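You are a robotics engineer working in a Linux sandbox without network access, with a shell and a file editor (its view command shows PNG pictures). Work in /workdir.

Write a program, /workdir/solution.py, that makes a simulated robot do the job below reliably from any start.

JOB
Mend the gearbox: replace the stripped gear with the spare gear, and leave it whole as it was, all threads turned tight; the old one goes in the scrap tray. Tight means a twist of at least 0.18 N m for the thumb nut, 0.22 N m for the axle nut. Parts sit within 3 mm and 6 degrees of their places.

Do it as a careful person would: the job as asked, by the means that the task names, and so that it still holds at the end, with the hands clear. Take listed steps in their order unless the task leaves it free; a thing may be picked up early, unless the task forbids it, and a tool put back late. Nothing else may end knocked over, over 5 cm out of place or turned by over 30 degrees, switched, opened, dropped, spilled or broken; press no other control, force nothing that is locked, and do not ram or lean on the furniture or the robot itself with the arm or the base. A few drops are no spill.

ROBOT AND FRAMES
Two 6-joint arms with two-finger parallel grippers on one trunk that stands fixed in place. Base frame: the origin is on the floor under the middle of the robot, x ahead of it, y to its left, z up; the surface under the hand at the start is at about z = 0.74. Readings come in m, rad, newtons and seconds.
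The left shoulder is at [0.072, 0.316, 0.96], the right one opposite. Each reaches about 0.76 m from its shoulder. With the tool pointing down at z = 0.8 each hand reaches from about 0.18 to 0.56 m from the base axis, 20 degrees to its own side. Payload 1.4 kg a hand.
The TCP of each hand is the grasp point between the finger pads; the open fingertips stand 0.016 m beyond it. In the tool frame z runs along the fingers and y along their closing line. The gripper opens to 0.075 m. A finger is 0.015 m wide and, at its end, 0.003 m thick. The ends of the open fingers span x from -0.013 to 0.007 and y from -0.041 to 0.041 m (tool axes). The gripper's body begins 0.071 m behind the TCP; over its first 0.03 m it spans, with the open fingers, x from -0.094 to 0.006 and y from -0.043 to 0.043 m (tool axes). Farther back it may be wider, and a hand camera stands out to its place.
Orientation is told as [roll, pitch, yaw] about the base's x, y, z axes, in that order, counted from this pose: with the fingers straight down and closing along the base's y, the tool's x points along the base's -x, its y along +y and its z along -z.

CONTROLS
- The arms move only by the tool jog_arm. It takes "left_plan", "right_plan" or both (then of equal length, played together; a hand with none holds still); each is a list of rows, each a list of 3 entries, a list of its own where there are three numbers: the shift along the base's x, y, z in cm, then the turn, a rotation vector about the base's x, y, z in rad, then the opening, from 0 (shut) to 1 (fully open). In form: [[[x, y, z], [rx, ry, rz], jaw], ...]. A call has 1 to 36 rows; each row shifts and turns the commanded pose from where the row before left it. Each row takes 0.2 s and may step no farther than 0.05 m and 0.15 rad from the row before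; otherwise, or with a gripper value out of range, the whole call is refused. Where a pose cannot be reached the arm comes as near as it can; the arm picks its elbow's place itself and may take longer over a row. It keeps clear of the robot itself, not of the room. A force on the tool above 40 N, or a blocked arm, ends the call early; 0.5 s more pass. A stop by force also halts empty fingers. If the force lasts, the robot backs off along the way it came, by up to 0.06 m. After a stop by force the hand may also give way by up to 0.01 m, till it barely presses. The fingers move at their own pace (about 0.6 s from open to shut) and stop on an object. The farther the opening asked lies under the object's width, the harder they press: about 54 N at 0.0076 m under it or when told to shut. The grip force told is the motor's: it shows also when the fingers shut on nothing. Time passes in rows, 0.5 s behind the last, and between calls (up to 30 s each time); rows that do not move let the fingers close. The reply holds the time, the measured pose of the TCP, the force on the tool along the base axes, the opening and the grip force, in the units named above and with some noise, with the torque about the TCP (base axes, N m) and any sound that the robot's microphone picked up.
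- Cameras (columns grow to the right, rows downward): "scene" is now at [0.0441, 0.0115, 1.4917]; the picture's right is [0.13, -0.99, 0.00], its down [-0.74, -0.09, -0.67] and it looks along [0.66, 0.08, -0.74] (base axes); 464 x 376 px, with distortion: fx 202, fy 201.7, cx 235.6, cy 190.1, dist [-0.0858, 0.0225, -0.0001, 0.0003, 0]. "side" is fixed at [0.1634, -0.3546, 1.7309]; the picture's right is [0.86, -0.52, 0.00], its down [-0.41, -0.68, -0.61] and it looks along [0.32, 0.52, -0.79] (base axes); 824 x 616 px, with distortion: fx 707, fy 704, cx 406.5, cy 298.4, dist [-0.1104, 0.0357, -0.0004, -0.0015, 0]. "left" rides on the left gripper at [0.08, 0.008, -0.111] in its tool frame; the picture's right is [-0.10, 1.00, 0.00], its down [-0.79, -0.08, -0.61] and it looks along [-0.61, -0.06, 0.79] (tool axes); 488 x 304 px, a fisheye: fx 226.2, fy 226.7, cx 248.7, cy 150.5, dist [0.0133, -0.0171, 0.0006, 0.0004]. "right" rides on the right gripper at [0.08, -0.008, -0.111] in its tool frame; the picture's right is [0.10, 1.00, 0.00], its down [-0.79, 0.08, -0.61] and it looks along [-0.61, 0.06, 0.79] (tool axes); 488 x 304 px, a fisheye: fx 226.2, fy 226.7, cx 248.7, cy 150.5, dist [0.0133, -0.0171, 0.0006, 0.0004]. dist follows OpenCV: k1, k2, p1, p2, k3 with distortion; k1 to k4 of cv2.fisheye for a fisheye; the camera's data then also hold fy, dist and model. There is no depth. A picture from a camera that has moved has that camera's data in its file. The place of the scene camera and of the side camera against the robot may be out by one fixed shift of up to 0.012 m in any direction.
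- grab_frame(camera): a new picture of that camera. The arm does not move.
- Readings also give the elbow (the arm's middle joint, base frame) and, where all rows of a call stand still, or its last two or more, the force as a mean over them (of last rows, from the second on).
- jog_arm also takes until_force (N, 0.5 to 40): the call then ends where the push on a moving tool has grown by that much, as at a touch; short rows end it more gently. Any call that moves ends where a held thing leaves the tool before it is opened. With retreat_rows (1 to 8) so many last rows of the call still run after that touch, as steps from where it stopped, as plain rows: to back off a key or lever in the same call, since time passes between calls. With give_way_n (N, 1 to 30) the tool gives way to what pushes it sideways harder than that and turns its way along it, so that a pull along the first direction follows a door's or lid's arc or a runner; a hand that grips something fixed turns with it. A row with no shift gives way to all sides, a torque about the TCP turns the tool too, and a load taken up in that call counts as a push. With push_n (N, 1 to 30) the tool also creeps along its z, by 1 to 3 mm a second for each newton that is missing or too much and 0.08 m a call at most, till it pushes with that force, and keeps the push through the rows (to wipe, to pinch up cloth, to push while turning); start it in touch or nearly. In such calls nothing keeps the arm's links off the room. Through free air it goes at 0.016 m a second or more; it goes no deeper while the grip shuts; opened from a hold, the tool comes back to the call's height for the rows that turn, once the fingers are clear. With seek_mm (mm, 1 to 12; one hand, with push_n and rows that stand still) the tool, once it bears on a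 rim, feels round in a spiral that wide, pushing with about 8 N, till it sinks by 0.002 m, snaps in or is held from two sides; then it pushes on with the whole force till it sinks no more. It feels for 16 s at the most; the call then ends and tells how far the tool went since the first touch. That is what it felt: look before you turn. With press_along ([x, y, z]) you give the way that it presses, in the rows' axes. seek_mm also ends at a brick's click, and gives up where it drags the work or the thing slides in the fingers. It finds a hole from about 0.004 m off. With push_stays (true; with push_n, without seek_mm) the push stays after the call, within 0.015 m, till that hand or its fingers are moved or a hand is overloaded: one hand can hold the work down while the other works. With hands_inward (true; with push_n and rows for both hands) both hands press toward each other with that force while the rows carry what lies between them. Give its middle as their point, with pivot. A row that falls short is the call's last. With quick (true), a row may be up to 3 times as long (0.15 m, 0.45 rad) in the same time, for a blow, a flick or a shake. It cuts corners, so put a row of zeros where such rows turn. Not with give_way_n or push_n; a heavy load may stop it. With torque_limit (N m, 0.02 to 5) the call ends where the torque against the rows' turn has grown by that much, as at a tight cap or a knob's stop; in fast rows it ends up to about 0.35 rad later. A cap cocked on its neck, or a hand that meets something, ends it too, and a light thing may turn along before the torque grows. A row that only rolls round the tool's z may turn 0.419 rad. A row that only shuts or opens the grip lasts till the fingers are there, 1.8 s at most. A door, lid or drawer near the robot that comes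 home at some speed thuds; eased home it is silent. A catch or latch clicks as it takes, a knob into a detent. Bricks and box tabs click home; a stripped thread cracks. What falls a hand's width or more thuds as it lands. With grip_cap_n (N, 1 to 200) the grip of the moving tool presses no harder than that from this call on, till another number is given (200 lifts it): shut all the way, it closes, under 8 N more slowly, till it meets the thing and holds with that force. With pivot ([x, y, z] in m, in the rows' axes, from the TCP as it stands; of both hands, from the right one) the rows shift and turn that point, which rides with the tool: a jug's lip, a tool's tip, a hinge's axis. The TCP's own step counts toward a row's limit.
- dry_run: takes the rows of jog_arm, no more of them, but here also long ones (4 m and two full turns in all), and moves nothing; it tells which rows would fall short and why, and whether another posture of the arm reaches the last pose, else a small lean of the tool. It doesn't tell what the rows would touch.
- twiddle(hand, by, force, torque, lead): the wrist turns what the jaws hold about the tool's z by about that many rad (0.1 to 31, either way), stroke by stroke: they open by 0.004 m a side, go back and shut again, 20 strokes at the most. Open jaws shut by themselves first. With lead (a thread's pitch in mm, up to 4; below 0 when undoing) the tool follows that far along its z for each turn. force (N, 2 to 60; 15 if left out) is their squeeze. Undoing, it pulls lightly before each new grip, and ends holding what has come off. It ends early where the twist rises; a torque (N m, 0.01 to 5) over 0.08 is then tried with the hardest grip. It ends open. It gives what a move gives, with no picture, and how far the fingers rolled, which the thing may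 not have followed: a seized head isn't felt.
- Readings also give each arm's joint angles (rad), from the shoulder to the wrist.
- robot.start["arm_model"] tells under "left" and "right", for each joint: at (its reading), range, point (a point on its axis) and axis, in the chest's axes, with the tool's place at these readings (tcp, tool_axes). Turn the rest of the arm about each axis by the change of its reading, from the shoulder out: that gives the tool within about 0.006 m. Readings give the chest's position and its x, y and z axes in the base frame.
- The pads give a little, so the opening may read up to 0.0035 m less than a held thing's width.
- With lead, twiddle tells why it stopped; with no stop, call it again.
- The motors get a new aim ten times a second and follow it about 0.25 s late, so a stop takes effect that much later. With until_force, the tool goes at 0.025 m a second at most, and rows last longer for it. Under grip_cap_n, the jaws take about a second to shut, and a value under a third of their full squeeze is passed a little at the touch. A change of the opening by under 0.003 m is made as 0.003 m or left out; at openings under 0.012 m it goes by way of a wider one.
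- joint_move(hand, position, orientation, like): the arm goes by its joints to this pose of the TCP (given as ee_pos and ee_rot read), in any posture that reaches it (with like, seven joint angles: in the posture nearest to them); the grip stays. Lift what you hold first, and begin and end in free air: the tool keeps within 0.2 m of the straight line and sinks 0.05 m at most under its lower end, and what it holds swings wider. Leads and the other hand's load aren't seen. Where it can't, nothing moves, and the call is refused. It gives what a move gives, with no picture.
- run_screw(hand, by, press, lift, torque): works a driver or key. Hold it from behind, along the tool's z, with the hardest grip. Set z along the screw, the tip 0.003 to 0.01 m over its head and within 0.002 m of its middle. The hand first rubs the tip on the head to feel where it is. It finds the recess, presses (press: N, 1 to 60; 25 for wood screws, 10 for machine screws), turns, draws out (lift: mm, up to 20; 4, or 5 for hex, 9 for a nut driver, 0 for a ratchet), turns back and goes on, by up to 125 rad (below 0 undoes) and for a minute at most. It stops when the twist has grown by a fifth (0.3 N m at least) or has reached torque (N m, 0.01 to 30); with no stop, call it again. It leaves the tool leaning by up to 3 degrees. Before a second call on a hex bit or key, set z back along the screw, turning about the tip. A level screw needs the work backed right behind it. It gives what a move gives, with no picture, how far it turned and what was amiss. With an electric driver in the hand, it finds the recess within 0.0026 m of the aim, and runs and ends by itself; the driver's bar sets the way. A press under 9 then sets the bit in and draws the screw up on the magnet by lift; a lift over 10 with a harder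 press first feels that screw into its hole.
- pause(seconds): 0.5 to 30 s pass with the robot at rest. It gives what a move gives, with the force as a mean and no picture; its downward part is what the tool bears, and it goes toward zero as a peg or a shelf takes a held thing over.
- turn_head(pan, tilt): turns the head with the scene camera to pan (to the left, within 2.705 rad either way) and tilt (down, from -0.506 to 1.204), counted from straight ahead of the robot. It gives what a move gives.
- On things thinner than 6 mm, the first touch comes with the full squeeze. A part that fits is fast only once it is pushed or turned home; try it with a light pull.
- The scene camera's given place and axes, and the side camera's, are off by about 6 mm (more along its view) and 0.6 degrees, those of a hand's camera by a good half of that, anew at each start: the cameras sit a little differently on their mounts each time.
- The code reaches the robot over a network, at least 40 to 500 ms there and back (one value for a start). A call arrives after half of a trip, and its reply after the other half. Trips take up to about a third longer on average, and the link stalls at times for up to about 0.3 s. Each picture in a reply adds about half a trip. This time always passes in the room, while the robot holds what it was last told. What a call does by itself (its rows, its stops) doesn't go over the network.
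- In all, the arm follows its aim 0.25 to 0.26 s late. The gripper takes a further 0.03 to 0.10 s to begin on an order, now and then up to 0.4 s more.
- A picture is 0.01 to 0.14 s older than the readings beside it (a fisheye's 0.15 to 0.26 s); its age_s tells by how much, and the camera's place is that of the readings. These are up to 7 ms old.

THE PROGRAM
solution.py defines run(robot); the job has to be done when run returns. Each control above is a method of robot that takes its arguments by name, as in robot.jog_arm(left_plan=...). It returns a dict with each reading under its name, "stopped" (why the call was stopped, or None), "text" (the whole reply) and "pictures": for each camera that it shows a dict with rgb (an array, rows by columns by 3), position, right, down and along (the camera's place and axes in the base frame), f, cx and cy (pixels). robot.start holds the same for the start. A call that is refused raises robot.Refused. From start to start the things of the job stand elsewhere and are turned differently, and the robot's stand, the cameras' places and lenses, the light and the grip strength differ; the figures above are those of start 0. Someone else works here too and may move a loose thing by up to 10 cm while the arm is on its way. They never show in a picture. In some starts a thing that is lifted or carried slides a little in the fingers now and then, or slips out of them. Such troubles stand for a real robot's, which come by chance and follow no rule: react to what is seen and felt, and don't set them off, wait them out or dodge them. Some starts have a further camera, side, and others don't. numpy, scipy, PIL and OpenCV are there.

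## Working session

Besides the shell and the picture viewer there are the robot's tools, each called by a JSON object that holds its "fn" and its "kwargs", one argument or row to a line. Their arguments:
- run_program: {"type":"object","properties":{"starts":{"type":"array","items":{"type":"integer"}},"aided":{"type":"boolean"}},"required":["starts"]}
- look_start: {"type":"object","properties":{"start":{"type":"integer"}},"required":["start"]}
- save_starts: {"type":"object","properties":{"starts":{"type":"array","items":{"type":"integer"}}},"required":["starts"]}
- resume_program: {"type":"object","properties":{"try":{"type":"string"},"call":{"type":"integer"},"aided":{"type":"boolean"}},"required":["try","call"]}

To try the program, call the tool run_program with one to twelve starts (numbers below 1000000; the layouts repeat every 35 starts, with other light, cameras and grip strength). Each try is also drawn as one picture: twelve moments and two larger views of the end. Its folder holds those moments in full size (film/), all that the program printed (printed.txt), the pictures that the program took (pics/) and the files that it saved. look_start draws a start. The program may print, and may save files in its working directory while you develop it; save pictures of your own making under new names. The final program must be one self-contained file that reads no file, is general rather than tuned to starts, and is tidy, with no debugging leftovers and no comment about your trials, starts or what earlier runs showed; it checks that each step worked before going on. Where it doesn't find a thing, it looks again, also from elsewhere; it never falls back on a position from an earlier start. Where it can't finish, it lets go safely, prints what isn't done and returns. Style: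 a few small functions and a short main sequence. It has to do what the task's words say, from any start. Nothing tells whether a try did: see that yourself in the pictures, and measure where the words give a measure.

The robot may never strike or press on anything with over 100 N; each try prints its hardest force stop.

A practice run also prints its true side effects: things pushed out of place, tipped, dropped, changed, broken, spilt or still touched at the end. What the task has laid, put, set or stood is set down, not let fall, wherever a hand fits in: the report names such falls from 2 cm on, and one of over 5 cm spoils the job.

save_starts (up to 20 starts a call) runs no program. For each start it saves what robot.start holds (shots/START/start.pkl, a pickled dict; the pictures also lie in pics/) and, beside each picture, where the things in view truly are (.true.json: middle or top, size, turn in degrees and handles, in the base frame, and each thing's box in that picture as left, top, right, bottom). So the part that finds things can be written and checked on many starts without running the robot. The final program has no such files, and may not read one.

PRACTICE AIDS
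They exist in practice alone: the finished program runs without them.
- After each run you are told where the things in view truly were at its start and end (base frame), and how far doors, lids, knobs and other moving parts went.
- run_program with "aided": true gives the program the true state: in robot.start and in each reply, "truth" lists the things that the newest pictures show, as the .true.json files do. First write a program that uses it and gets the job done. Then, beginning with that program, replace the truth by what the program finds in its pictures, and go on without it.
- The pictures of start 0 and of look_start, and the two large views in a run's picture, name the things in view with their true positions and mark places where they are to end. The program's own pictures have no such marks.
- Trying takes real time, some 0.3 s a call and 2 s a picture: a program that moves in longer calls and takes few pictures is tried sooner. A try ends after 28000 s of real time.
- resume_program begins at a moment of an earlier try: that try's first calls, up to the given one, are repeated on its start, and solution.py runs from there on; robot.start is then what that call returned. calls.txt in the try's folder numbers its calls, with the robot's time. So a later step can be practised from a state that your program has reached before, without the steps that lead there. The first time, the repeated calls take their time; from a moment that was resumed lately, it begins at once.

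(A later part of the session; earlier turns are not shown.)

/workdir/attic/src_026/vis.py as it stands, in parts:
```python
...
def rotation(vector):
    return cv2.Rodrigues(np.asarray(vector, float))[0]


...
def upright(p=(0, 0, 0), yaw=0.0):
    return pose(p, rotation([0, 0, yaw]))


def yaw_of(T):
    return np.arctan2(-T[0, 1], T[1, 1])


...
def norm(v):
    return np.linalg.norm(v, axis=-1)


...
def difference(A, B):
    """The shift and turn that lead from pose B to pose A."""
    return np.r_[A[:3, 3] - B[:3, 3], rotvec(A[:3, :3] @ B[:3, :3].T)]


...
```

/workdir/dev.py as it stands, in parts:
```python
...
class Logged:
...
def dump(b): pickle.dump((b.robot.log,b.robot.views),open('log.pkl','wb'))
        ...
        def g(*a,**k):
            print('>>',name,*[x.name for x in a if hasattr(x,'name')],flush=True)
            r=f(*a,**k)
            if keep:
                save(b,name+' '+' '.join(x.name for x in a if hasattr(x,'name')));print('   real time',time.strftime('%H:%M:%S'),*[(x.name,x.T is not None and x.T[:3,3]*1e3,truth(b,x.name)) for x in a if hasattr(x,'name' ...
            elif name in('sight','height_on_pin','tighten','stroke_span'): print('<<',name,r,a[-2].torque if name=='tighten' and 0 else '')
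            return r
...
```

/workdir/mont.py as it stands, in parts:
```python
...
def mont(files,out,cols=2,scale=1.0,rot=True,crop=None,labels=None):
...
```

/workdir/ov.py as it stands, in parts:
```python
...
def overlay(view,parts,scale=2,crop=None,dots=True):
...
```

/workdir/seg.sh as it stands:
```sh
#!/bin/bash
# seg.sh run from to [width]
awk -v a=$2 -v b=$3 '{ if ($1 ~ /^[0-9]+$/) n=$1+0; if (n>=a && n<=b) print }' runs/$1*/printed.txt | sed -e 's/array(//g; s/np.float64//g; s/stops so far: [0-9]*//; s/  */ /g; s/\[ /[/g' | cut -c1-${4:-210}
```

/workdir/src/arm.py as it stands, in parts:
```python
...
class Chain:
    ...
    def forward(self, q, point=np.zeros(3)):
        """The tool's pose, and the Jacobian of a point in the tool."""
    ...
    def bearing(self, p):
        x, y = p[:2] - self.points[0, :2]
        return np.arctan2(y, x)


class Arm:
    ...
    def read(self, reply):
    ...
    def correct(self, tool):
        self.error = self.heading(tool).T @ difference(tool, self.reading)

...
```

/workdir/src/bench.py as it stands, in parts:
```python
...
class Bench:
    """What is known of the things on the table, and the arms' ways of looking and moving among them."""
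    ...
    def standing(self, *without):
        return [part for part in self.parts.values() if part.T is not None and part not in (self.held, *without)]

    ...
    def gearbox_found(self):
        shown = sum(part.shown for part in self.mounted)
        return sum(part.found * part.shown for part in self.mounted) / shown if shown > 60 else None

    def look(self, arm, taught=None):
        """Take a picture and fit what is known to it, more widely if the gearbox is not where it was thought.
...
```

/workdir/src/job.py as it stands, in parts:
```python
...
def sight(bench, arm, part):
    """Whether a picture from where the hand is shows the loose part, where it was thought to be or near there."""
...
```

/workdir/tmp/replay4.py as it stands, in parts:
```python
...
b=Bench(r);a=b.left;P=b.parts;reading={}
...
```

```bash
cd /workdir && P=runs/028_start103/pics; cat mont.py | head -30; python3 mont.py 3 1.3 $P/037_scene.png $P/041_left.png $P/045_left.png $P/050_left.png $P/054_left.png $P/058_left.png
```

```text
import cv2,numpy as np,sys
def mont(files,out,cols=2,scale=1.0,rot=True,crop=None,labels=None):
    ims=[]
    for i,f in enumerate(files):
        im=cv2.imread(f) if isinstance(f,str) else f
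        if rot and (not isinstance(f,str) or 'left' in f.split('/')[-1] or 'right' in f.split('/')[-1]): im=im[::-1,::-1]
        if crop: im=im[crop[1]:crop[3],crop[0]:crop[2]]
        im=cv2.resize(im,None,fx=scale,fy=scale,interpolation=cv2.INTER_CUBIC)
        lab=labels[i] if labels else (f.split('/')[-1][:-4] if isinstance(f,str) else str(i))
        cv2.putText(im,lab,(4,14),0,0.5,(0,255,255),1); ims.append(im)
    h=max(i.shape[0] for i in ims);w=max(i.shape[1] for i in ims)
    ims=[cv2.copyMakeBorder(i,0,h-i.shape[0],0,w-i.shape[1],0) for i in ims]
    while len(ims)%cols: ims.append(np.zeros_like(ims[0]))
    cv2.imwrite(out,np.vstack([np.hstack(ims[i:i+cols]) for i in range(0,len(ims),cols)]))
if __name__=='__main__':
    mont(sys.argv[3:],'tmp/a.png',int(sys.argv[1]),float(sys.argv[2]))
```

View /workdir/tmp/a.png

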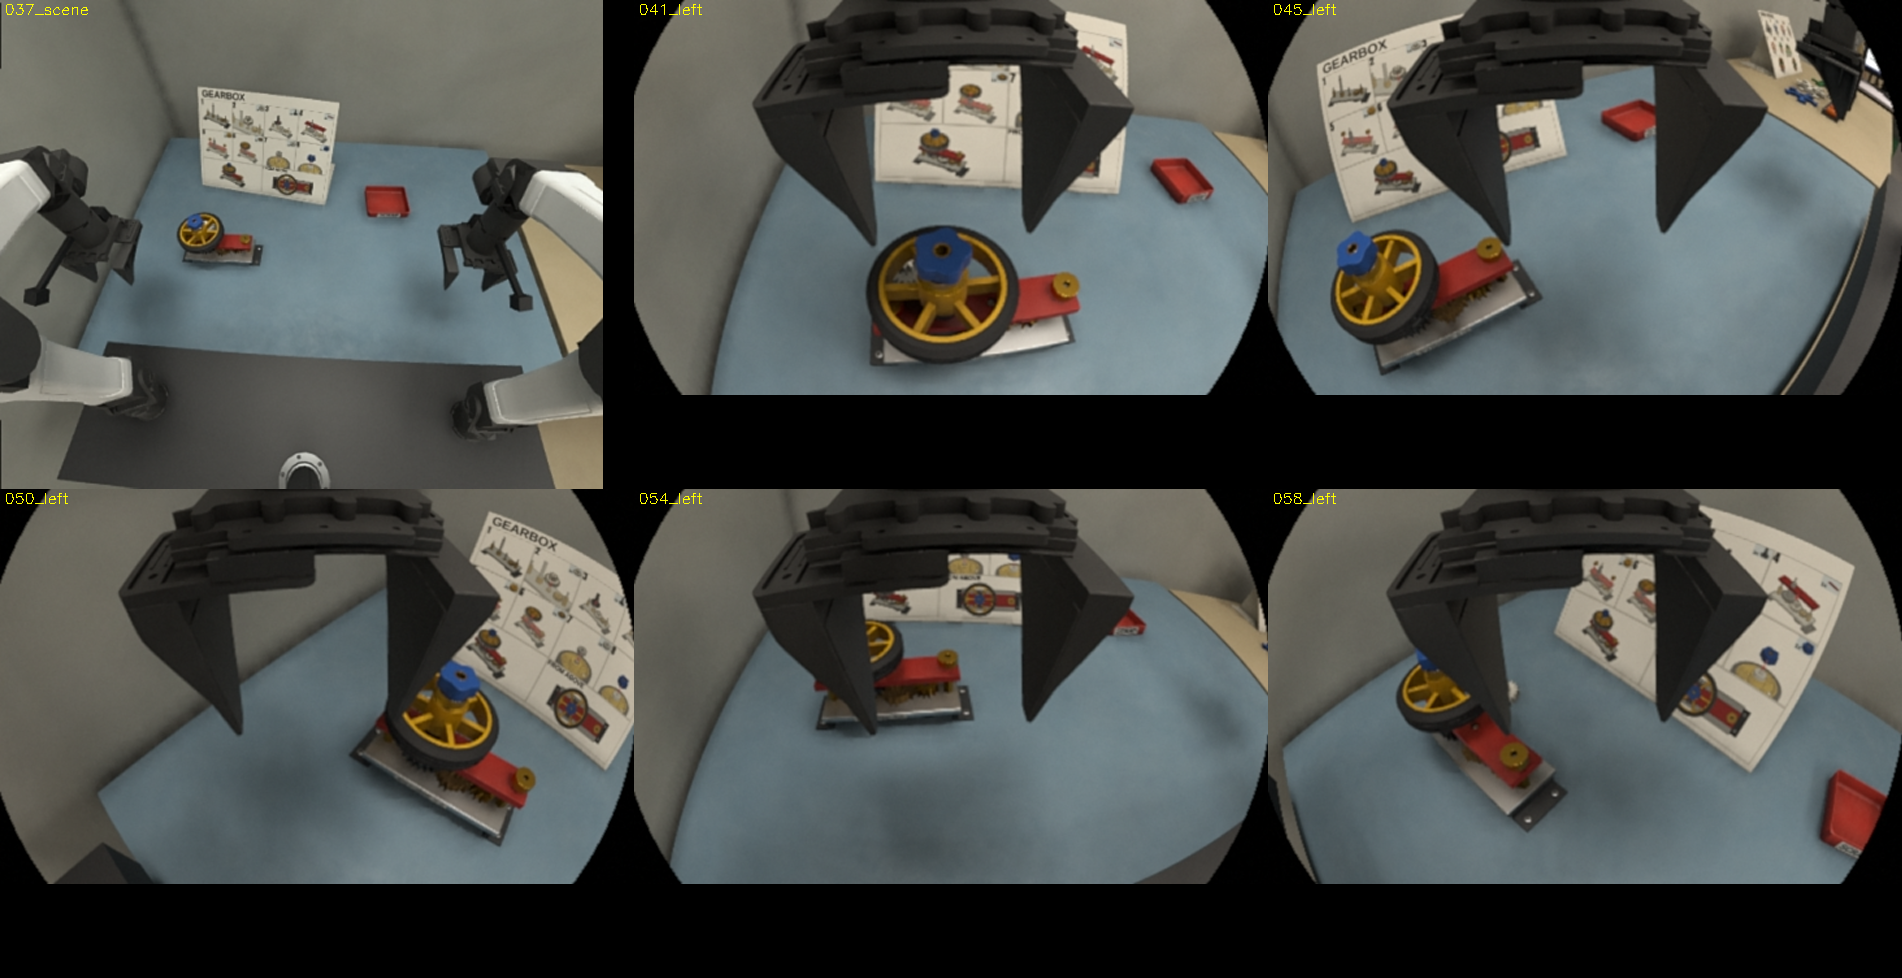

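```bash
cd /workdir && cat tmp/replay4.py | head -40; cat > tmp/fake.py <<'E'
"""a bench rebuilt from a recorded view"""
import sys,pickle,glob;sys.path.insert(0,'/workdir/src');sys.path.insert(0,'/workdir')
from job import *
np.set_printoptions(precision=1,suppress=True,linewidth=220)
START=pickle.load(open('/workdir/shots/0/start.pkl','rb'))
class Fake:
    start=START
    def grab_frame(s,camera): return {'pictures':{camera:s.pic}}
def load(run):
    log,views=pickle.load(open(glob.glob(f'/workdir/runs/{run}*/log.pkl')[0],'rb'))
    return {e[0]:e for e in map(pickle.loads,log)},views
def bench_at(log,r,parked=True):
    rob=Fake();rob.pic=dict(r['pic'],rgb=cv2.imdecode(r['pic']['rgb'],1)[...,::-1]);b=Bench(rob)
    last=[log[k][3] for k in sorted(log) if k<r['n'] and 'left_ee_pos' in log[k][3]][-1]
    for a in(b.left,b.right): a.read(last)
    arm=getattr(b,r['side']);arm.mount=r['mount'];arm.correct(r['tool'])
    for k,T in r['poses'].items(): b.parts[k].T=T
    b.mounted=[b.parts[k] for k in r['mounted']]
    if r['held']:
        b.held,b.holder=b.parts[r['held']],arm;b.in_hand=inv(arm.tool)@b.held.T
    if parked: b.parked=[p for p in b.standing() if p not in b.mounted and p.name not in('tray','spare gear','stripped gear') and abs(p.T[2,3]-.74)<.001]
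    return b,arm
E
cat > tmp/t96.py <<'E'
from fake import *
log,views=load('028_start96')
for n in(409,420,433):
    r=[v for v in views if v['n']==n][-1];b,arm=bench_at(log,r);g=b.parts['stripped gear'];g.T=upright([.4653,.0266,.74],np.radians(-52))
    arm.error=np.zeros(6);b.left,keep=arm,b.left
    view=b.look(arm);print(n,'err',arm.error*1e3,b.gearbox_found(),[(p.name[:4],int(p.shown),round(p.found,2)) for p in b.parked])
    print(sight(b,arm,g),g.T[:2,3]*1e3,g.shown,g.found,arm.error*1e3)
E
cd tmp && python3 t96.py
```

```text
import sys,pickle,glob;sys.path.insert(0,'/workdir');sys.path.insert(0,'/workdir/src')
from ov import *
import bench as B
from dev import TRUE
np.set_printoptions(precision=1,suppress=True,linewidth=220)
class Rb: pass
r=Rb();r.start=pickle.load(open('/workdir/shots/0/start.pkl','rb'))
H={'wheel':18.25,'bridge':5,'output gear':38.6,'spare gear':14.4}
run=sys.argv[1]
log,views=pickle.load(open(glob.glob(f'/workdir/runs/{run}*/log.pkl')[0],'rb'))
b=Bench(r);a=b.left;P=b.parts;reading={}
for e in log:
    n,name,k,rep=pickle.loads(e)
    if 'left_ee_pos' in rep and (name=='joint_move' and k['hand']=='left' or 'left_plan' in k): a.read(rep)
    reading[n]=a.reading
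del log
G=views[-1]['poses']['frame'];gt=np.round(G[:3,3]*1e3/[1,50,1])*[1,50,1];gt[0]=457 if gt[0]<480 else 507;off=G[:3,3]*1e3-gt
fam={};mine={}
for v in views:
    if v['side']!='left' or v['n']<30: continue
    a.reading=reading[v['n']];a.mount=v['mount'];a.correct(v['tool']);logged=a.error
    for k,T in v['poses'].items(): P[k].T=T
    b.mounted=[P[k] for k in v['mounted']];b.held=P[v['held']] if v['held'] else None
    if b.held: b.in_hand=inv(v['tool'])@b.held.T
    parked=[k for k,T in v['poses'].items() if T is not None and abs(T[2,3]-.74)<1e-4 and k not in('frame','tray','spare gear',v['held'])]
    mine={k:mine.get(k,P[k].T) for k in parked}
    for k in H:
        p=P[k if k!='spare gear' else 'stripped gear']
        if not b.held and p in b.mounted and k not in fam and norm((v['tool']-raised(grasp_pose(p,b.seat(p)[:3,3],0),.025))[:3,3])<.008 and abs(yaw_of(v['tool'])-b.hand_yaw(p))<.1 and p is b.mounted[-1] : fam[k]=logged
    if v['held'] in H and v['held'] in fam and norm((b.held.T-b.seat(b.held))[:2,3])<.015:
        t=[np.array(t['centre']) for t in v['truth'] or [] if t['name']==TRUE.get(v['held'],v['held']) and 'centre' in t]
        if not t: continue
        err=lambda T:(apply(T,np.array([0,0,H[v['held']]/1e3]))-t[0])*1e3-off
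        out=[err(b.held.T)];ih=b.in_hand;view=view_of(v)
        for marks,slack in((0,[.002,.002,.001,.007,.007,.007]),(1,[.002,.002,.001,.007,.007,.007]),(1,[.0012,.0012,.0007,.005,.005,.005])):
            for k,T in v['poses'].items(): P[k].T=T
            for k in mine: P[k].T=mine[k]
            b.parked=[P[k] for k in mine]*marks;a.error=fam[v['held']];b.in_hand=ih
            b.fit(view,a,None,np.array(slack));out.append(err(b.held.T))
        print(v['n'],'%11s h%3d'%(v['held'],(b.held.T-b.seat(b.held))[2,3]*1e3),*['%18s'%o for o in out],flush=True)
409 err [ -1.6  -2.4  -2.4  50.6 -23.4 -23.5] 0.06776419267232038 [('outp', 89, np.float64(0.35)), ('brid', 218, np.float64(0.13)), ('near', 30, np.float64(0.23)), ('far ', 15, np.float64(0.02)), ('whee', 116, np.float64(0.16)), ('spac', 34, np.float64(0.26)), ('axle', 31, np.float64(0.14))]
False [465.3  26.6] 98.94850507986146 0.3091143121961192 [ -0.8   2.    9.5  19.4 -32.  -23.1]
420 err [-1.2  2.9  2.1 -7.2  7.9  0.7] 0.07308691227014182 [('outp', 48, np.float64(0.04)), ('brid', 170, np.float64(0.05)), ('near', 34, np.float64(0.08)), ('far ', 20, np.float64(0.0)), ('whee', 127, np.float64(0.02)), ('spac', 36, np.float64(0.17)), ('axle', 32, np.float64(0.02))]
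False [465.3  26.6] 47.368475507860936 0.09854392666587698 [ -2.7   4.2   2.9 -12.1   9.3  -6.5]
433 err [  3.1   6.   -0.5 -15.8 -10.  -15.7] 0.0783348885789096 [('outp', 47, np.float64(0.16)), ('brid', 149, np.float64(0.07)), ('near', 35, np.float64(0.03)), ('far ', 21, np.float64(0.0)), ('whee', 131, np.float64(0.03)), ('spac', 37, np.float64(0.12)), ('axle', 33, np.float64(0.04))]
False [465.3  26.6] 46.97917031531981 0.10235909966179672 [  2.9   7.5  -0.4 -18.8 -13.9 -22.2]
```

```bash
cd /workdir/tmp && cat > t96b.py <<'E'
from fake import *
import os;os.chdir('/workdir')
from ov import overlay,M
log,views=load('028_start96');ims=[]
for n in(409,433):
    r=[v for v in views if v['n']==n][-1];b,arm=bench_at(log,r);g=b.parts['stripped gear'];g.T=upright([.4653,.0266,.74],np.radians(-52))
    arm.error=np.zeros(6);ims.append(overlay(arm.view(),b.standing()))
M.mont(ims,'tmp/a.png',2,1)
E
python3 t96b.py
```

```text
(no output)
```

View /workdir/tmp/a.png

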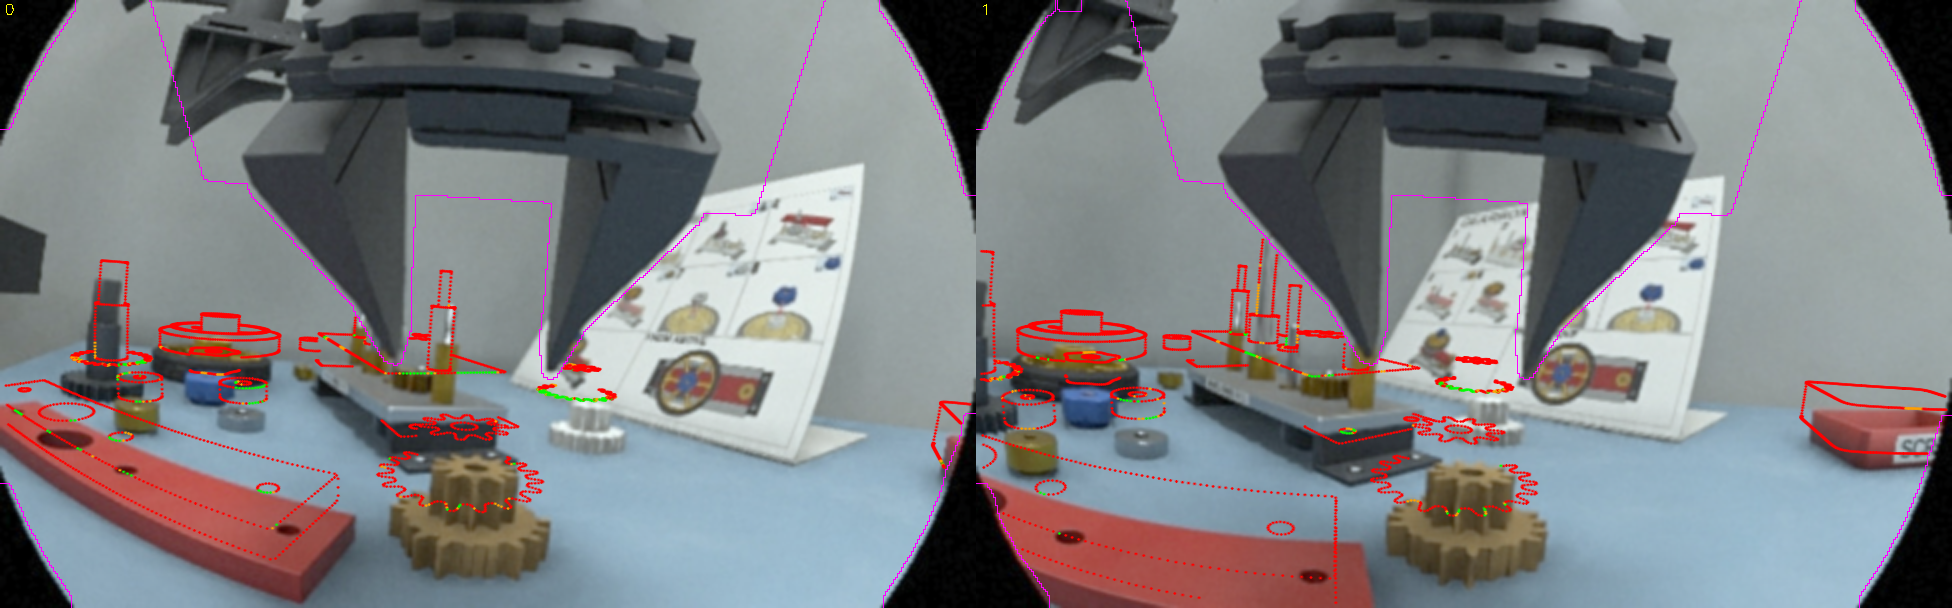

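```bash
cd /workdir && ./seg.sh 028_start73 735 790 220; echo ======; ./seg.sh 028_start84 795 835 220
```

```text
735 stroke yaw -99 rise -6.0 h 1.2 nut [-0.6 7.1 13.2] F [0.8 1.3 -1. ] Mz 0.07 w 25.8 [(822.0, 101.0)]
738 t1870 fit l err [-3.7 -2. -1.4 54.6 -10.4 -69.4] box 0.8 
739 stroke yaw -72 rise -6.6 h 0.7 nut [-2.2 7.8 12.4] F [1. 0.9 1.4] Mz -0.05 w 25.3 stopped in row 30 (left hand): the torque grew by the amount asked; th [(821.0, -71.0)]
742 t1890 fit l err [-3.8 -0.9 -1.4 53.9 -11. -68.3] box 0.8 
>> tighten near thumb nut
743 t1891 grip 0 w 25.6 tcp [-1. -111.6 96.1] yaw 100 
<< tighten False 
750 t1898 fit l err [-3.8 -0.6 -1.4 53. -9.8 -65.2] box 0.81 
751 stroke yaw 92 rise -0.8 h 0.2 nut [2.1 -1.2 20.1] F [2.8 1.8 3.2] Mz -0.31 w 25.3 stopped in row 5 (left hand): the torque grew by the amount asked; the [(821.0, -89.0)]
754 t1904 fit l err [-3.8 -3.2 -1.1 53.5 -10. -70.7] box 0.8 
>> tighten near thumb nut
755 t1906 grip 0 w 25.6 tcp [-1.1 -111.8 93.5] yaw 100 
<< tighten True 
764 t1915 grip 41 w 41.2 tcp [-1.5 -112.7 93.1] yaw 82 
765 t1918 move l tcp [-1.8 -112.4 121.1] yaw 82 miss [-0.3 0.3 -0. ] F [-0.1 -0.5 -2.4] w 41.2 
>> height_on_pin near thumb nut
766 t1918 fit l err [-3.3 -1.4 -1. 59.4 -13. -71.6] box 0.78 
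<< height_on_pin 0.0026636713339764917 
Trouble: the near thumb nut is not on its seat.
>> free_hands
>> put_on near thumb nut
769 t1925 move l tcp [-37.4 -40.6 200.6] yaw -0 miss [2.6 -0.6 0.6] F [4.4 0.5 0.4] w 75.0 
>> height_on_pin near thumb nut
771 t1926 fit l err [-0.3 0. 0.6 69.8 -9.7 -59.1] box 0.7 
<< height_on_pin -0.0004464364640462959 
>> stroke_span near thumb nut
<< stroke_span ((-1.7460460634240593), (1.7446124405645997)) 
772 t1932 move l tcp [0.5 -112.1 118.6] yaw -100 miss [0.6 0.8 0. ] F [1.9 0. -0.4] w 41.0 
774 t1933 fit l err [2.7 -2.1 4.8 69.7 -23. -69.1] box 0.75 
775 t1936 move l tcp [-0.2 -113.3 92.8] yaw -100 miss [-0.1 -0.4 -0.7] F [-0.3 0. 2.3] w 41.0 
776 stroke yaw 99 rise 7.3 h 0.1 nut [-1.1 5.8 25.9] F [1.7 0.8 2.3] Mz -0.08 w 25.3 [(822.0, 100.0)]
779 t1953 fit l err [2.9 -1. 4. 77.6 -28.1 -64.3] box 0.79 
780 stroke yaw 100 rise 6.3 h 0.7 nut [-2.7 5.9 24.3] F [1.5 2.5 2.4] Mz -0.05 w 25.8 [(823.0, -61.0)]
783 t1970 fit l err [2.7 -0.8 4.1 78.7 -26.7 -67.4] box 0.82 
784 stroke yaw 99 rise 6.2 h 1.2 nut [0.8 5.9 27.8] F [0.9 2.4 0.5] Mz -0.10 w 25.6 [(823.0, 137.0)]
787 t1987 fit l err [2.7 -0.6 4.2 79.7 -28.7 -65.9] box 0.8 
788 stroke yaw 99 rise 6.5 h 1.8 nut [-0.6 6. 24.8] F [0.2 1.1 1.7] Mz -0.06 w 25.3 [(824.0, -23.0)]
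======
795 stroke yaw 51 rise -0.6 h 0.6 nut [0.5 -2.7 18.7] F [-1.3 1.4 0.8] Mz -0.03 w 26.0 stopped in row 11 (left hand): the torque grew by the amount asked; th [(822.0, -20.0)]
798 t2046 fit l err [-1.7 2.2 -1.5 62.8 -9.9 4.8] box 0.81 
>> tighten near thumb nut
799 t2048 grip 0 w 25.4 tcp [-0.9 -113.5 94.6] yaw 100 
<< tighten False 
806 t2056 fit l err [-1.7 2.1 -1.4 62.9 -9.6 5.2] box 0.8 
807 stroke yaw -13 rise -2.8 h 0.5 nut [-1.7 -4. 17.4] F [0.6 -1.3 -0.7] Mz -0.34 w 25.4 stopped in row 22 (left hand): the torque grew by the amount asked; th [(821.0, -132.0)]
810 t2071 fit l err [-1.7 2.1 -1.3 63.6 -10.3 4.9] box 0.81 
>> tighten near thumb nut
811 t2073 grip 0 w 25.7 tcp [-1.2 -113.5 94.4] yaw 100 
<< tighten True 
815 t2078 grip 41 w 40.6 tcp [-1.2 -111.9 93.8] yaw 97 
816 t2080 move l tcp [-0.2 -112. 120.2] yaw 97 miss [1. -0.1 -1.6] F [0.2 1. -1.3] w 40.6 
>> height_on_pin near thumb nut
817 t2080 fit l err [-0.9 1.2 -1.4 60.3 -15.5 0.6] box 0.77 
<< height_on_pin 0.0025670951907916795 
Trouble: the near thumb nut is not on its seat.
>> free_hands
>> put_on near thumb nut
820 t2088 move l tcp [-39.7 -39.3 200.2] yaw 0 miss [0.3 0.7 0.2] F [4.3 -1.2 1.1] w 74.7 
>> height_on_pin near thumb nut
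822 t2089 fit l err [0.2 -0.2 1. 61. -12.5 8.5] box 0.68 
<< height_on_pin -0.00040407868893399534 
>> stroke_span near thumb nut
<< stroke_span ((-1.7491062727374793), (1.7415522312511797)) 
823 t2095 move l tcp [-0.4 -113. 119.7] yaw -101 miss [-0.1 -0.2 1.1] F [1.7 -0.9 -0.6] w 40.6 
825 t2096 fit l err [-0.8 -0.8 4.5 62.8 -28.8 4.8] box 0.82 
826 t2100 move l tcp [-1. -111.9 93.5] yaw -100 miss [-0.7 0.9 -0.1] F [0.3 -1. 1.9] w 40.6 
827 stroke yaw 99 rise 6.3 h 0.2 nut [-0.8 -0.8 25.7] F [0.4 0.3 2.5] Mz -0.04 w 25.4 [(822.0, 67.0)]
830 t2116 fit l err [-0.8 0.2 3.9 75.9 -27.5 5.4] box 0.78 
831 stroke yaw 99 rise 5.5 h 0.7 nut [-0.3 -0.2 22.8] F [1.7 1.1 2.5] Mz -0.06 w 25.7 [(823.0, -93.0)]
834 t2134 fit l err [-1. 0.2 4. 79.8 -28.2 1.3] box 0.8 
835 t2136 nudge [2.3 2.1] tcp [-1.2 -111.7 95.1] yaw -101
```

```bash
cd /workdir/tmp && cat > terr.py <<'E'
from fake import *
from scipy.optimize import least_squares
out={}
for s in(35,39,44,60,73,84,96):
    log,views=load(f'028_start{s}');rob=Fake();rob.start=pickle.load(open(f'/workdir/shots/{s%35}/start.pkl','rb'));a=Arm(rob,'left');D=[]
    rep={}
    for n in sorted(log):
        _,name,k,r=log[n]
        if 'left_ee_pos' in r: last=r
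        rep[n]=last if n>0 else None
    for v in views:
        if v['side']!='left' or v['n']<27 or v['held']: continue
        sh=sum(v['found'][k][0] for k in v['mounted']);fo=sum(v['found'][k][0]*v['found'][k][1] for k in v['mounted'])
        if sh<250 or fo/sh<.55: continue
        a.read(rep[v['n']]);D.append((v['n'],a.q.copy(),a.reading.copy(),v['tool'].copy()))
    out[s]=(D,a.chain,views[-1]['poses']['frame'])
pickle.dump(out,open('terr.pkl','wb'))
E
python3 terr.py; cat > terr2.py <<'E'
from fake import *
from scipy.optimize import least_squares
out=pickle.load(open('terr.pkl','rb'))
for s,(D,ch,G) in out.items():
    # thin out repeats
    keep=[];
    for d in D:
        if sum(norm(difference(d[2],k[2])*[1,1,1,.1,.1,.1])<.012 for k in keep)<2: keep.append(d)
    H=lambda T:np.kron(np.eye(2),rotation([0,0,ch.bearing(T[:3,3])]))
    def lin(rows):
        A=np.vstack([r[0] for r in rows]);y=np.concatenate([r[1] for r in rows]);w=np.tile([1,1,1,.15,.15,.15],len(rows))
        x=np.linalg.solve((A.T*w**2)@A+1e-5*np.eye(A.shape[1]),(A.T*w**2)@y);return (y-A@x).reshape(-1,6).std(0)*1e3,x*1e3
    def piv(T,p):
        r=-T[:3,:3]@p;M=np.eye(6);M[:3,3:]=-np.array([[0,-r[2],r[1]],[r[2],0,-r[0]],[-r[1],r[0],0]]);return M@H(T)
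    E=lambda d:difference(d[3],d[2])
    print(s,len(keep),'G',G[:2,3]*1e3,round(yaw_of(G)*1e3))
    print('   tcp    ',*lin([(H(d[2]),E(d)) for d in keep]))
    for p in([-.044,0,0],[-.044,0,-.1],[-.044,0,-.185]): print('   piv',p,*lin([(piv(d[2],np.array(p)),E(d)) for d in keep]))
    rigid=lambda T:np.array([[1,0,0,-(T[1,3]-G[1,3])],[0,1,0,T[0,3]-G[0,3]],[0,0,1,0],[0,0,0,0],[0,0,0,0],[0,0,0,1]])
    print('   joints ',*lin([(np.hstack([ch.forward(d[1])[1],rigid(d[2])]),E(d)) for d in keep]))
    tool=lambda T:np.kron(np.eye(2),T[:3,:3])
    print('   joints+tool ',*lin([(np.hstack([ch.forward(d[1])[1],rigid(d[2]),tool(d[2])]),E(d)) for d in keep]))
E
python3 terr2.py
```

```text
35 34 G [507.  349.6] 1
   tcp     [1.3 1.5 1.2 3.5 5.2 3.3] [  0.2  -1.    1.   19.8 -20.6 -20. ]
   piv [-0.044, 0, 0] [0.9 1.5 0.7 3.5 5.2 3.3] [  0.1  -1.3   1.1  20.  -20.4 -20.3]
   piv [-0.044, 0, -0.1] [0.9 1.5 0.7 3.5 5.2 3.3] [ -1.9  -3.3   1.2  20.  -20.4 -20.3]
   piv [-0.044, 0, -0.185] [0.9 1.5 0.7 3.5 5.2 3.3] [ -3.6  -5.    1.2  20.  -20.4 -20.3]
   joints  [0.9 1.3 0.7 3.  5.3 3.3] [ 11.2   0.3   2.  -22.2  20.1 -14.9  -4.7   0.    1.9   6.6]
   joints+tool  [0.7 1.1 0.7 2.9 5.2 3.3] [  8.8  -3.7   6.  -21.2  20.7  -8.   -3.9  -0.9   1.8   5.2  -0.9   0.3   0.7   0.9  -1.2   8. ]
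39 36 G [507.3 252. ] 10
   tcp     [1.4 2.6 1.4 3.5 5.4 4.1] [  0.8   2.6   1.8 -10.4 -45.6  51.3]
   piv [-0.044, 0, 0] [0.7 2.4 0.8 3.5 5.4 4.1] [ -0.2   3.5   2.4 -10.6 -45.6  50.9]
   piv [-0.044, 0, -0.1] [0.7 2.4 0.8 3.5 5.4 4.1] [ -4.6   4.7   2.6 -10.6 -45.7  50.9]
   piv [-0.044, 0, -0.185] [0.8 2.5 0.7 3.5 5.4 4.1] [ -8.5   5.8   2.7 -10.6 -45.7  50.8]
   joints  [0.8 1.3 0.7 3.1 4.9 4. ] [-16.9   5.2  -5.6 -43.2 -13.5  31.8 -11.6  -0.4   3.8   1.8]
   joints+tool  [0.8 1.1 0.7 3.5 4.7 4. ] [-18.3   5.2  -4.8 -43.  -13.5  17.8 -11.4  -1.5   5.2  -2.9  -0.7  -0.3   1.2   1.1  -0.6 -17.8]
44 13 G [506.3 147.4] 2
   tcp     [1.9 1.1 1.1 2.1 2.2 3. ] [ -1.7  -1.2  -1.9  19.2  15.4 -33. ]
   piv [-0.044, 0, 0] [1.4 1.1 0.8 2.1 2.2 3. ] [ -0.6  -1.7  -1.5  19.3  15.4 -33.6]
   piv [-0.044, 0, -0.1] [1.3 1.  0.8 2.1 2.2 3. ] [  1.   -3.5  -1.4  19.3  15.5 -33.7]
   piv [-0.044, 0, -0.185] [1.3 1.  0.8 2.1 2.2 3. ] [  2.4  -4.9  -1.3  19.4  15.5 -33.8]
   joints  [0.9 0.9 0.7 1.6 2.  3.2] [ 10.9  21.8 -36.8  29.8  18.8 -20.3   1.1   0.6  -0.1  -2.9]
   joints+tool  [0.6 0.7 0.6 1.8 1.9 3.2] [ 16.5  17.  -24.9  23.1  18.9  -7.4   2.5   1.6 -11.1  -2.8  -1.3   0.9 -11.7   0.3  -0.6   7.4]
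60 35 G [457.2 348.3] 5
   tcp     [2.2 3.4 1.4 7.5 3.4 3.9] [ -0.6   0.2  -1.5 -16.9  41.5  63.5]
   piv [-0.044, 0, 0] [1.1 3.2 1.2 7.6 3.4 3.9] [ -0.3   0.9  -1.9 -16.6  41.2  62.8]
   piv [-0.044, 0, -0.1] [1.1 3.1 0.9 7.5 3.4 3.9] [  4.    2.1  -1.6 -16.7  41.6  63.1]
   piv [-0.044, 0, -0.185] [1.1 3.2 0.7 7.5 3.4 3.9] [  7.6   3.1  -1.3 -16.7  41.7  62.9]
   joints  [1.  1.5 0.7 4.3 3.3 2.7] [  4.3  -6.5  11.8  37.5 -13.9  51.   11.3   5.4  -0.9  17.7]
   joints+tool  [0.8 1.4 0.7 4.2 3.1 2.7] [  2.1 -11.8  20.4  34.8 -14.3  25.3  13.    4.8  -4.2  16.4  -0.9  -0.9  -3.4  -1.2   0.2 -25.2]
73 37 G [457.9 399.4] -1
   tcp     [3.5 2.2 2.8 6.3 7.9 4.3] [  0.   -1.8   0.9  65.4  -8.3 -65.3]
   piv [-0.044, 0, 0] [1.7 1.6 0.8 6.3 7.9 4.3] [ -0.1  -2.6   0.9  65.8  -8.3 -66.5]
   piv [-0.044, 0, -0.1] [1.7 1.6 0.8 6.3 7.9 4.3] [ -0.5  -9.1   1.3  65.8  -8.3 -66.6]
   piv [-0.044, 0, -0.185] [1.7 1.6 0.8 6.3 7.9 4.3] [ -0.8 -14.7   1.7  65.8  -8.3 -66.6]
   joints  [1.  1.3 0.9 6.  6.4 3.4] [ 26.6  -7.6   1.8   0.2  66.2 -45.1   0.4  -2.9  -0.8   6. ]
   joints+tool  [0.7 1.  0.9 5.5 6.  3.5] [ 20.9 -14.3  13.   -4.9  66.5 -21.8   2.5  -5.1  -2.7  -1.1  -1.2   1.2  -2.    1.3   2.9  21.7]
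84 36 G [456.7 299.6] -4
   tcp     [0.9 2.  2.7 5.6 7.5 4.3] [ 0.   0.4  0.8 67.9 -9.1  2.8]
   piv [-0.044, 0, 0] [0.9 2.1 0.7 5.6 7.5 4.3] [ 0.   0.4  0.8 67.9 -9.1  2.6]
   piv [-0.044, 0, -0.1] [0.9 2.1 0.7 5.6 7.5 4.3] [-0.9 -6.3  1.3 67.9 -9.1  2.6]
   piv [-0.044, 0, -0.185] [0.9 2.1 0.7 5.6 7.5 4.3] [ -1.7 -12.1   1.7  67.9  -9.1   2.6]
   joints  [0.9 1.4 0.5 5.8 4.5 3.8] [ -3.4   6.2  -6.6 -12.4  68.1  27.2  -4.2 -11.9   2.5 -27.6]
   joints+tool  [0.6 1.1 0.6 5.6 4.4 3.8] [ 15.7   0.5   5.1 -18.2  68.1  14.6  -2.7  -4.7  -0.4 -10.3  -1.3  -0.5  -3.5   0.9   1.2 -14.5]
96 18 G [507.8 245.1] -5
   tcp     [1.8 3.  2.5 4.  5.8 2.4] [  0.4  -1.7  -1.7  16.   52.6 -23.5]
   piv [-0.044, 0, 0] [1.6 2.9 2.1 4.  5.9 2.4] [  0.4  -2.1  -2.6  16.6  52.7 -23.7]
   piv [-0.044, 0, -0.1] [1.6 3.  1.9 3.9 5.8 2.4] [  5.7  -3.5  -2.1  16.2  53.2 -23.2]
   piv [-0.044, 0, -0.185] [1.6 3.2 1.6 3.9 5.8 2.4] [ 10.2  -4.6  -1.7  15.8  53.4 -22.7]
   joints  [1.3 1.2 1.2 2.2 5.8 2.2] [ -3.6   9.1 -35.7  81.8  13.  -17.6  10.5  -8.   -6.6 -11.1]
   joints+tool  [1.1 1.3 1.2 2.  5.5 2.2] [ -4.8   8.7 -16.1  63.4  13.9  -8.7  11.7  -8.9 -12.2 -12.4  -0.9   0.5 -10.3   1.3  -1.9   8.6]
```

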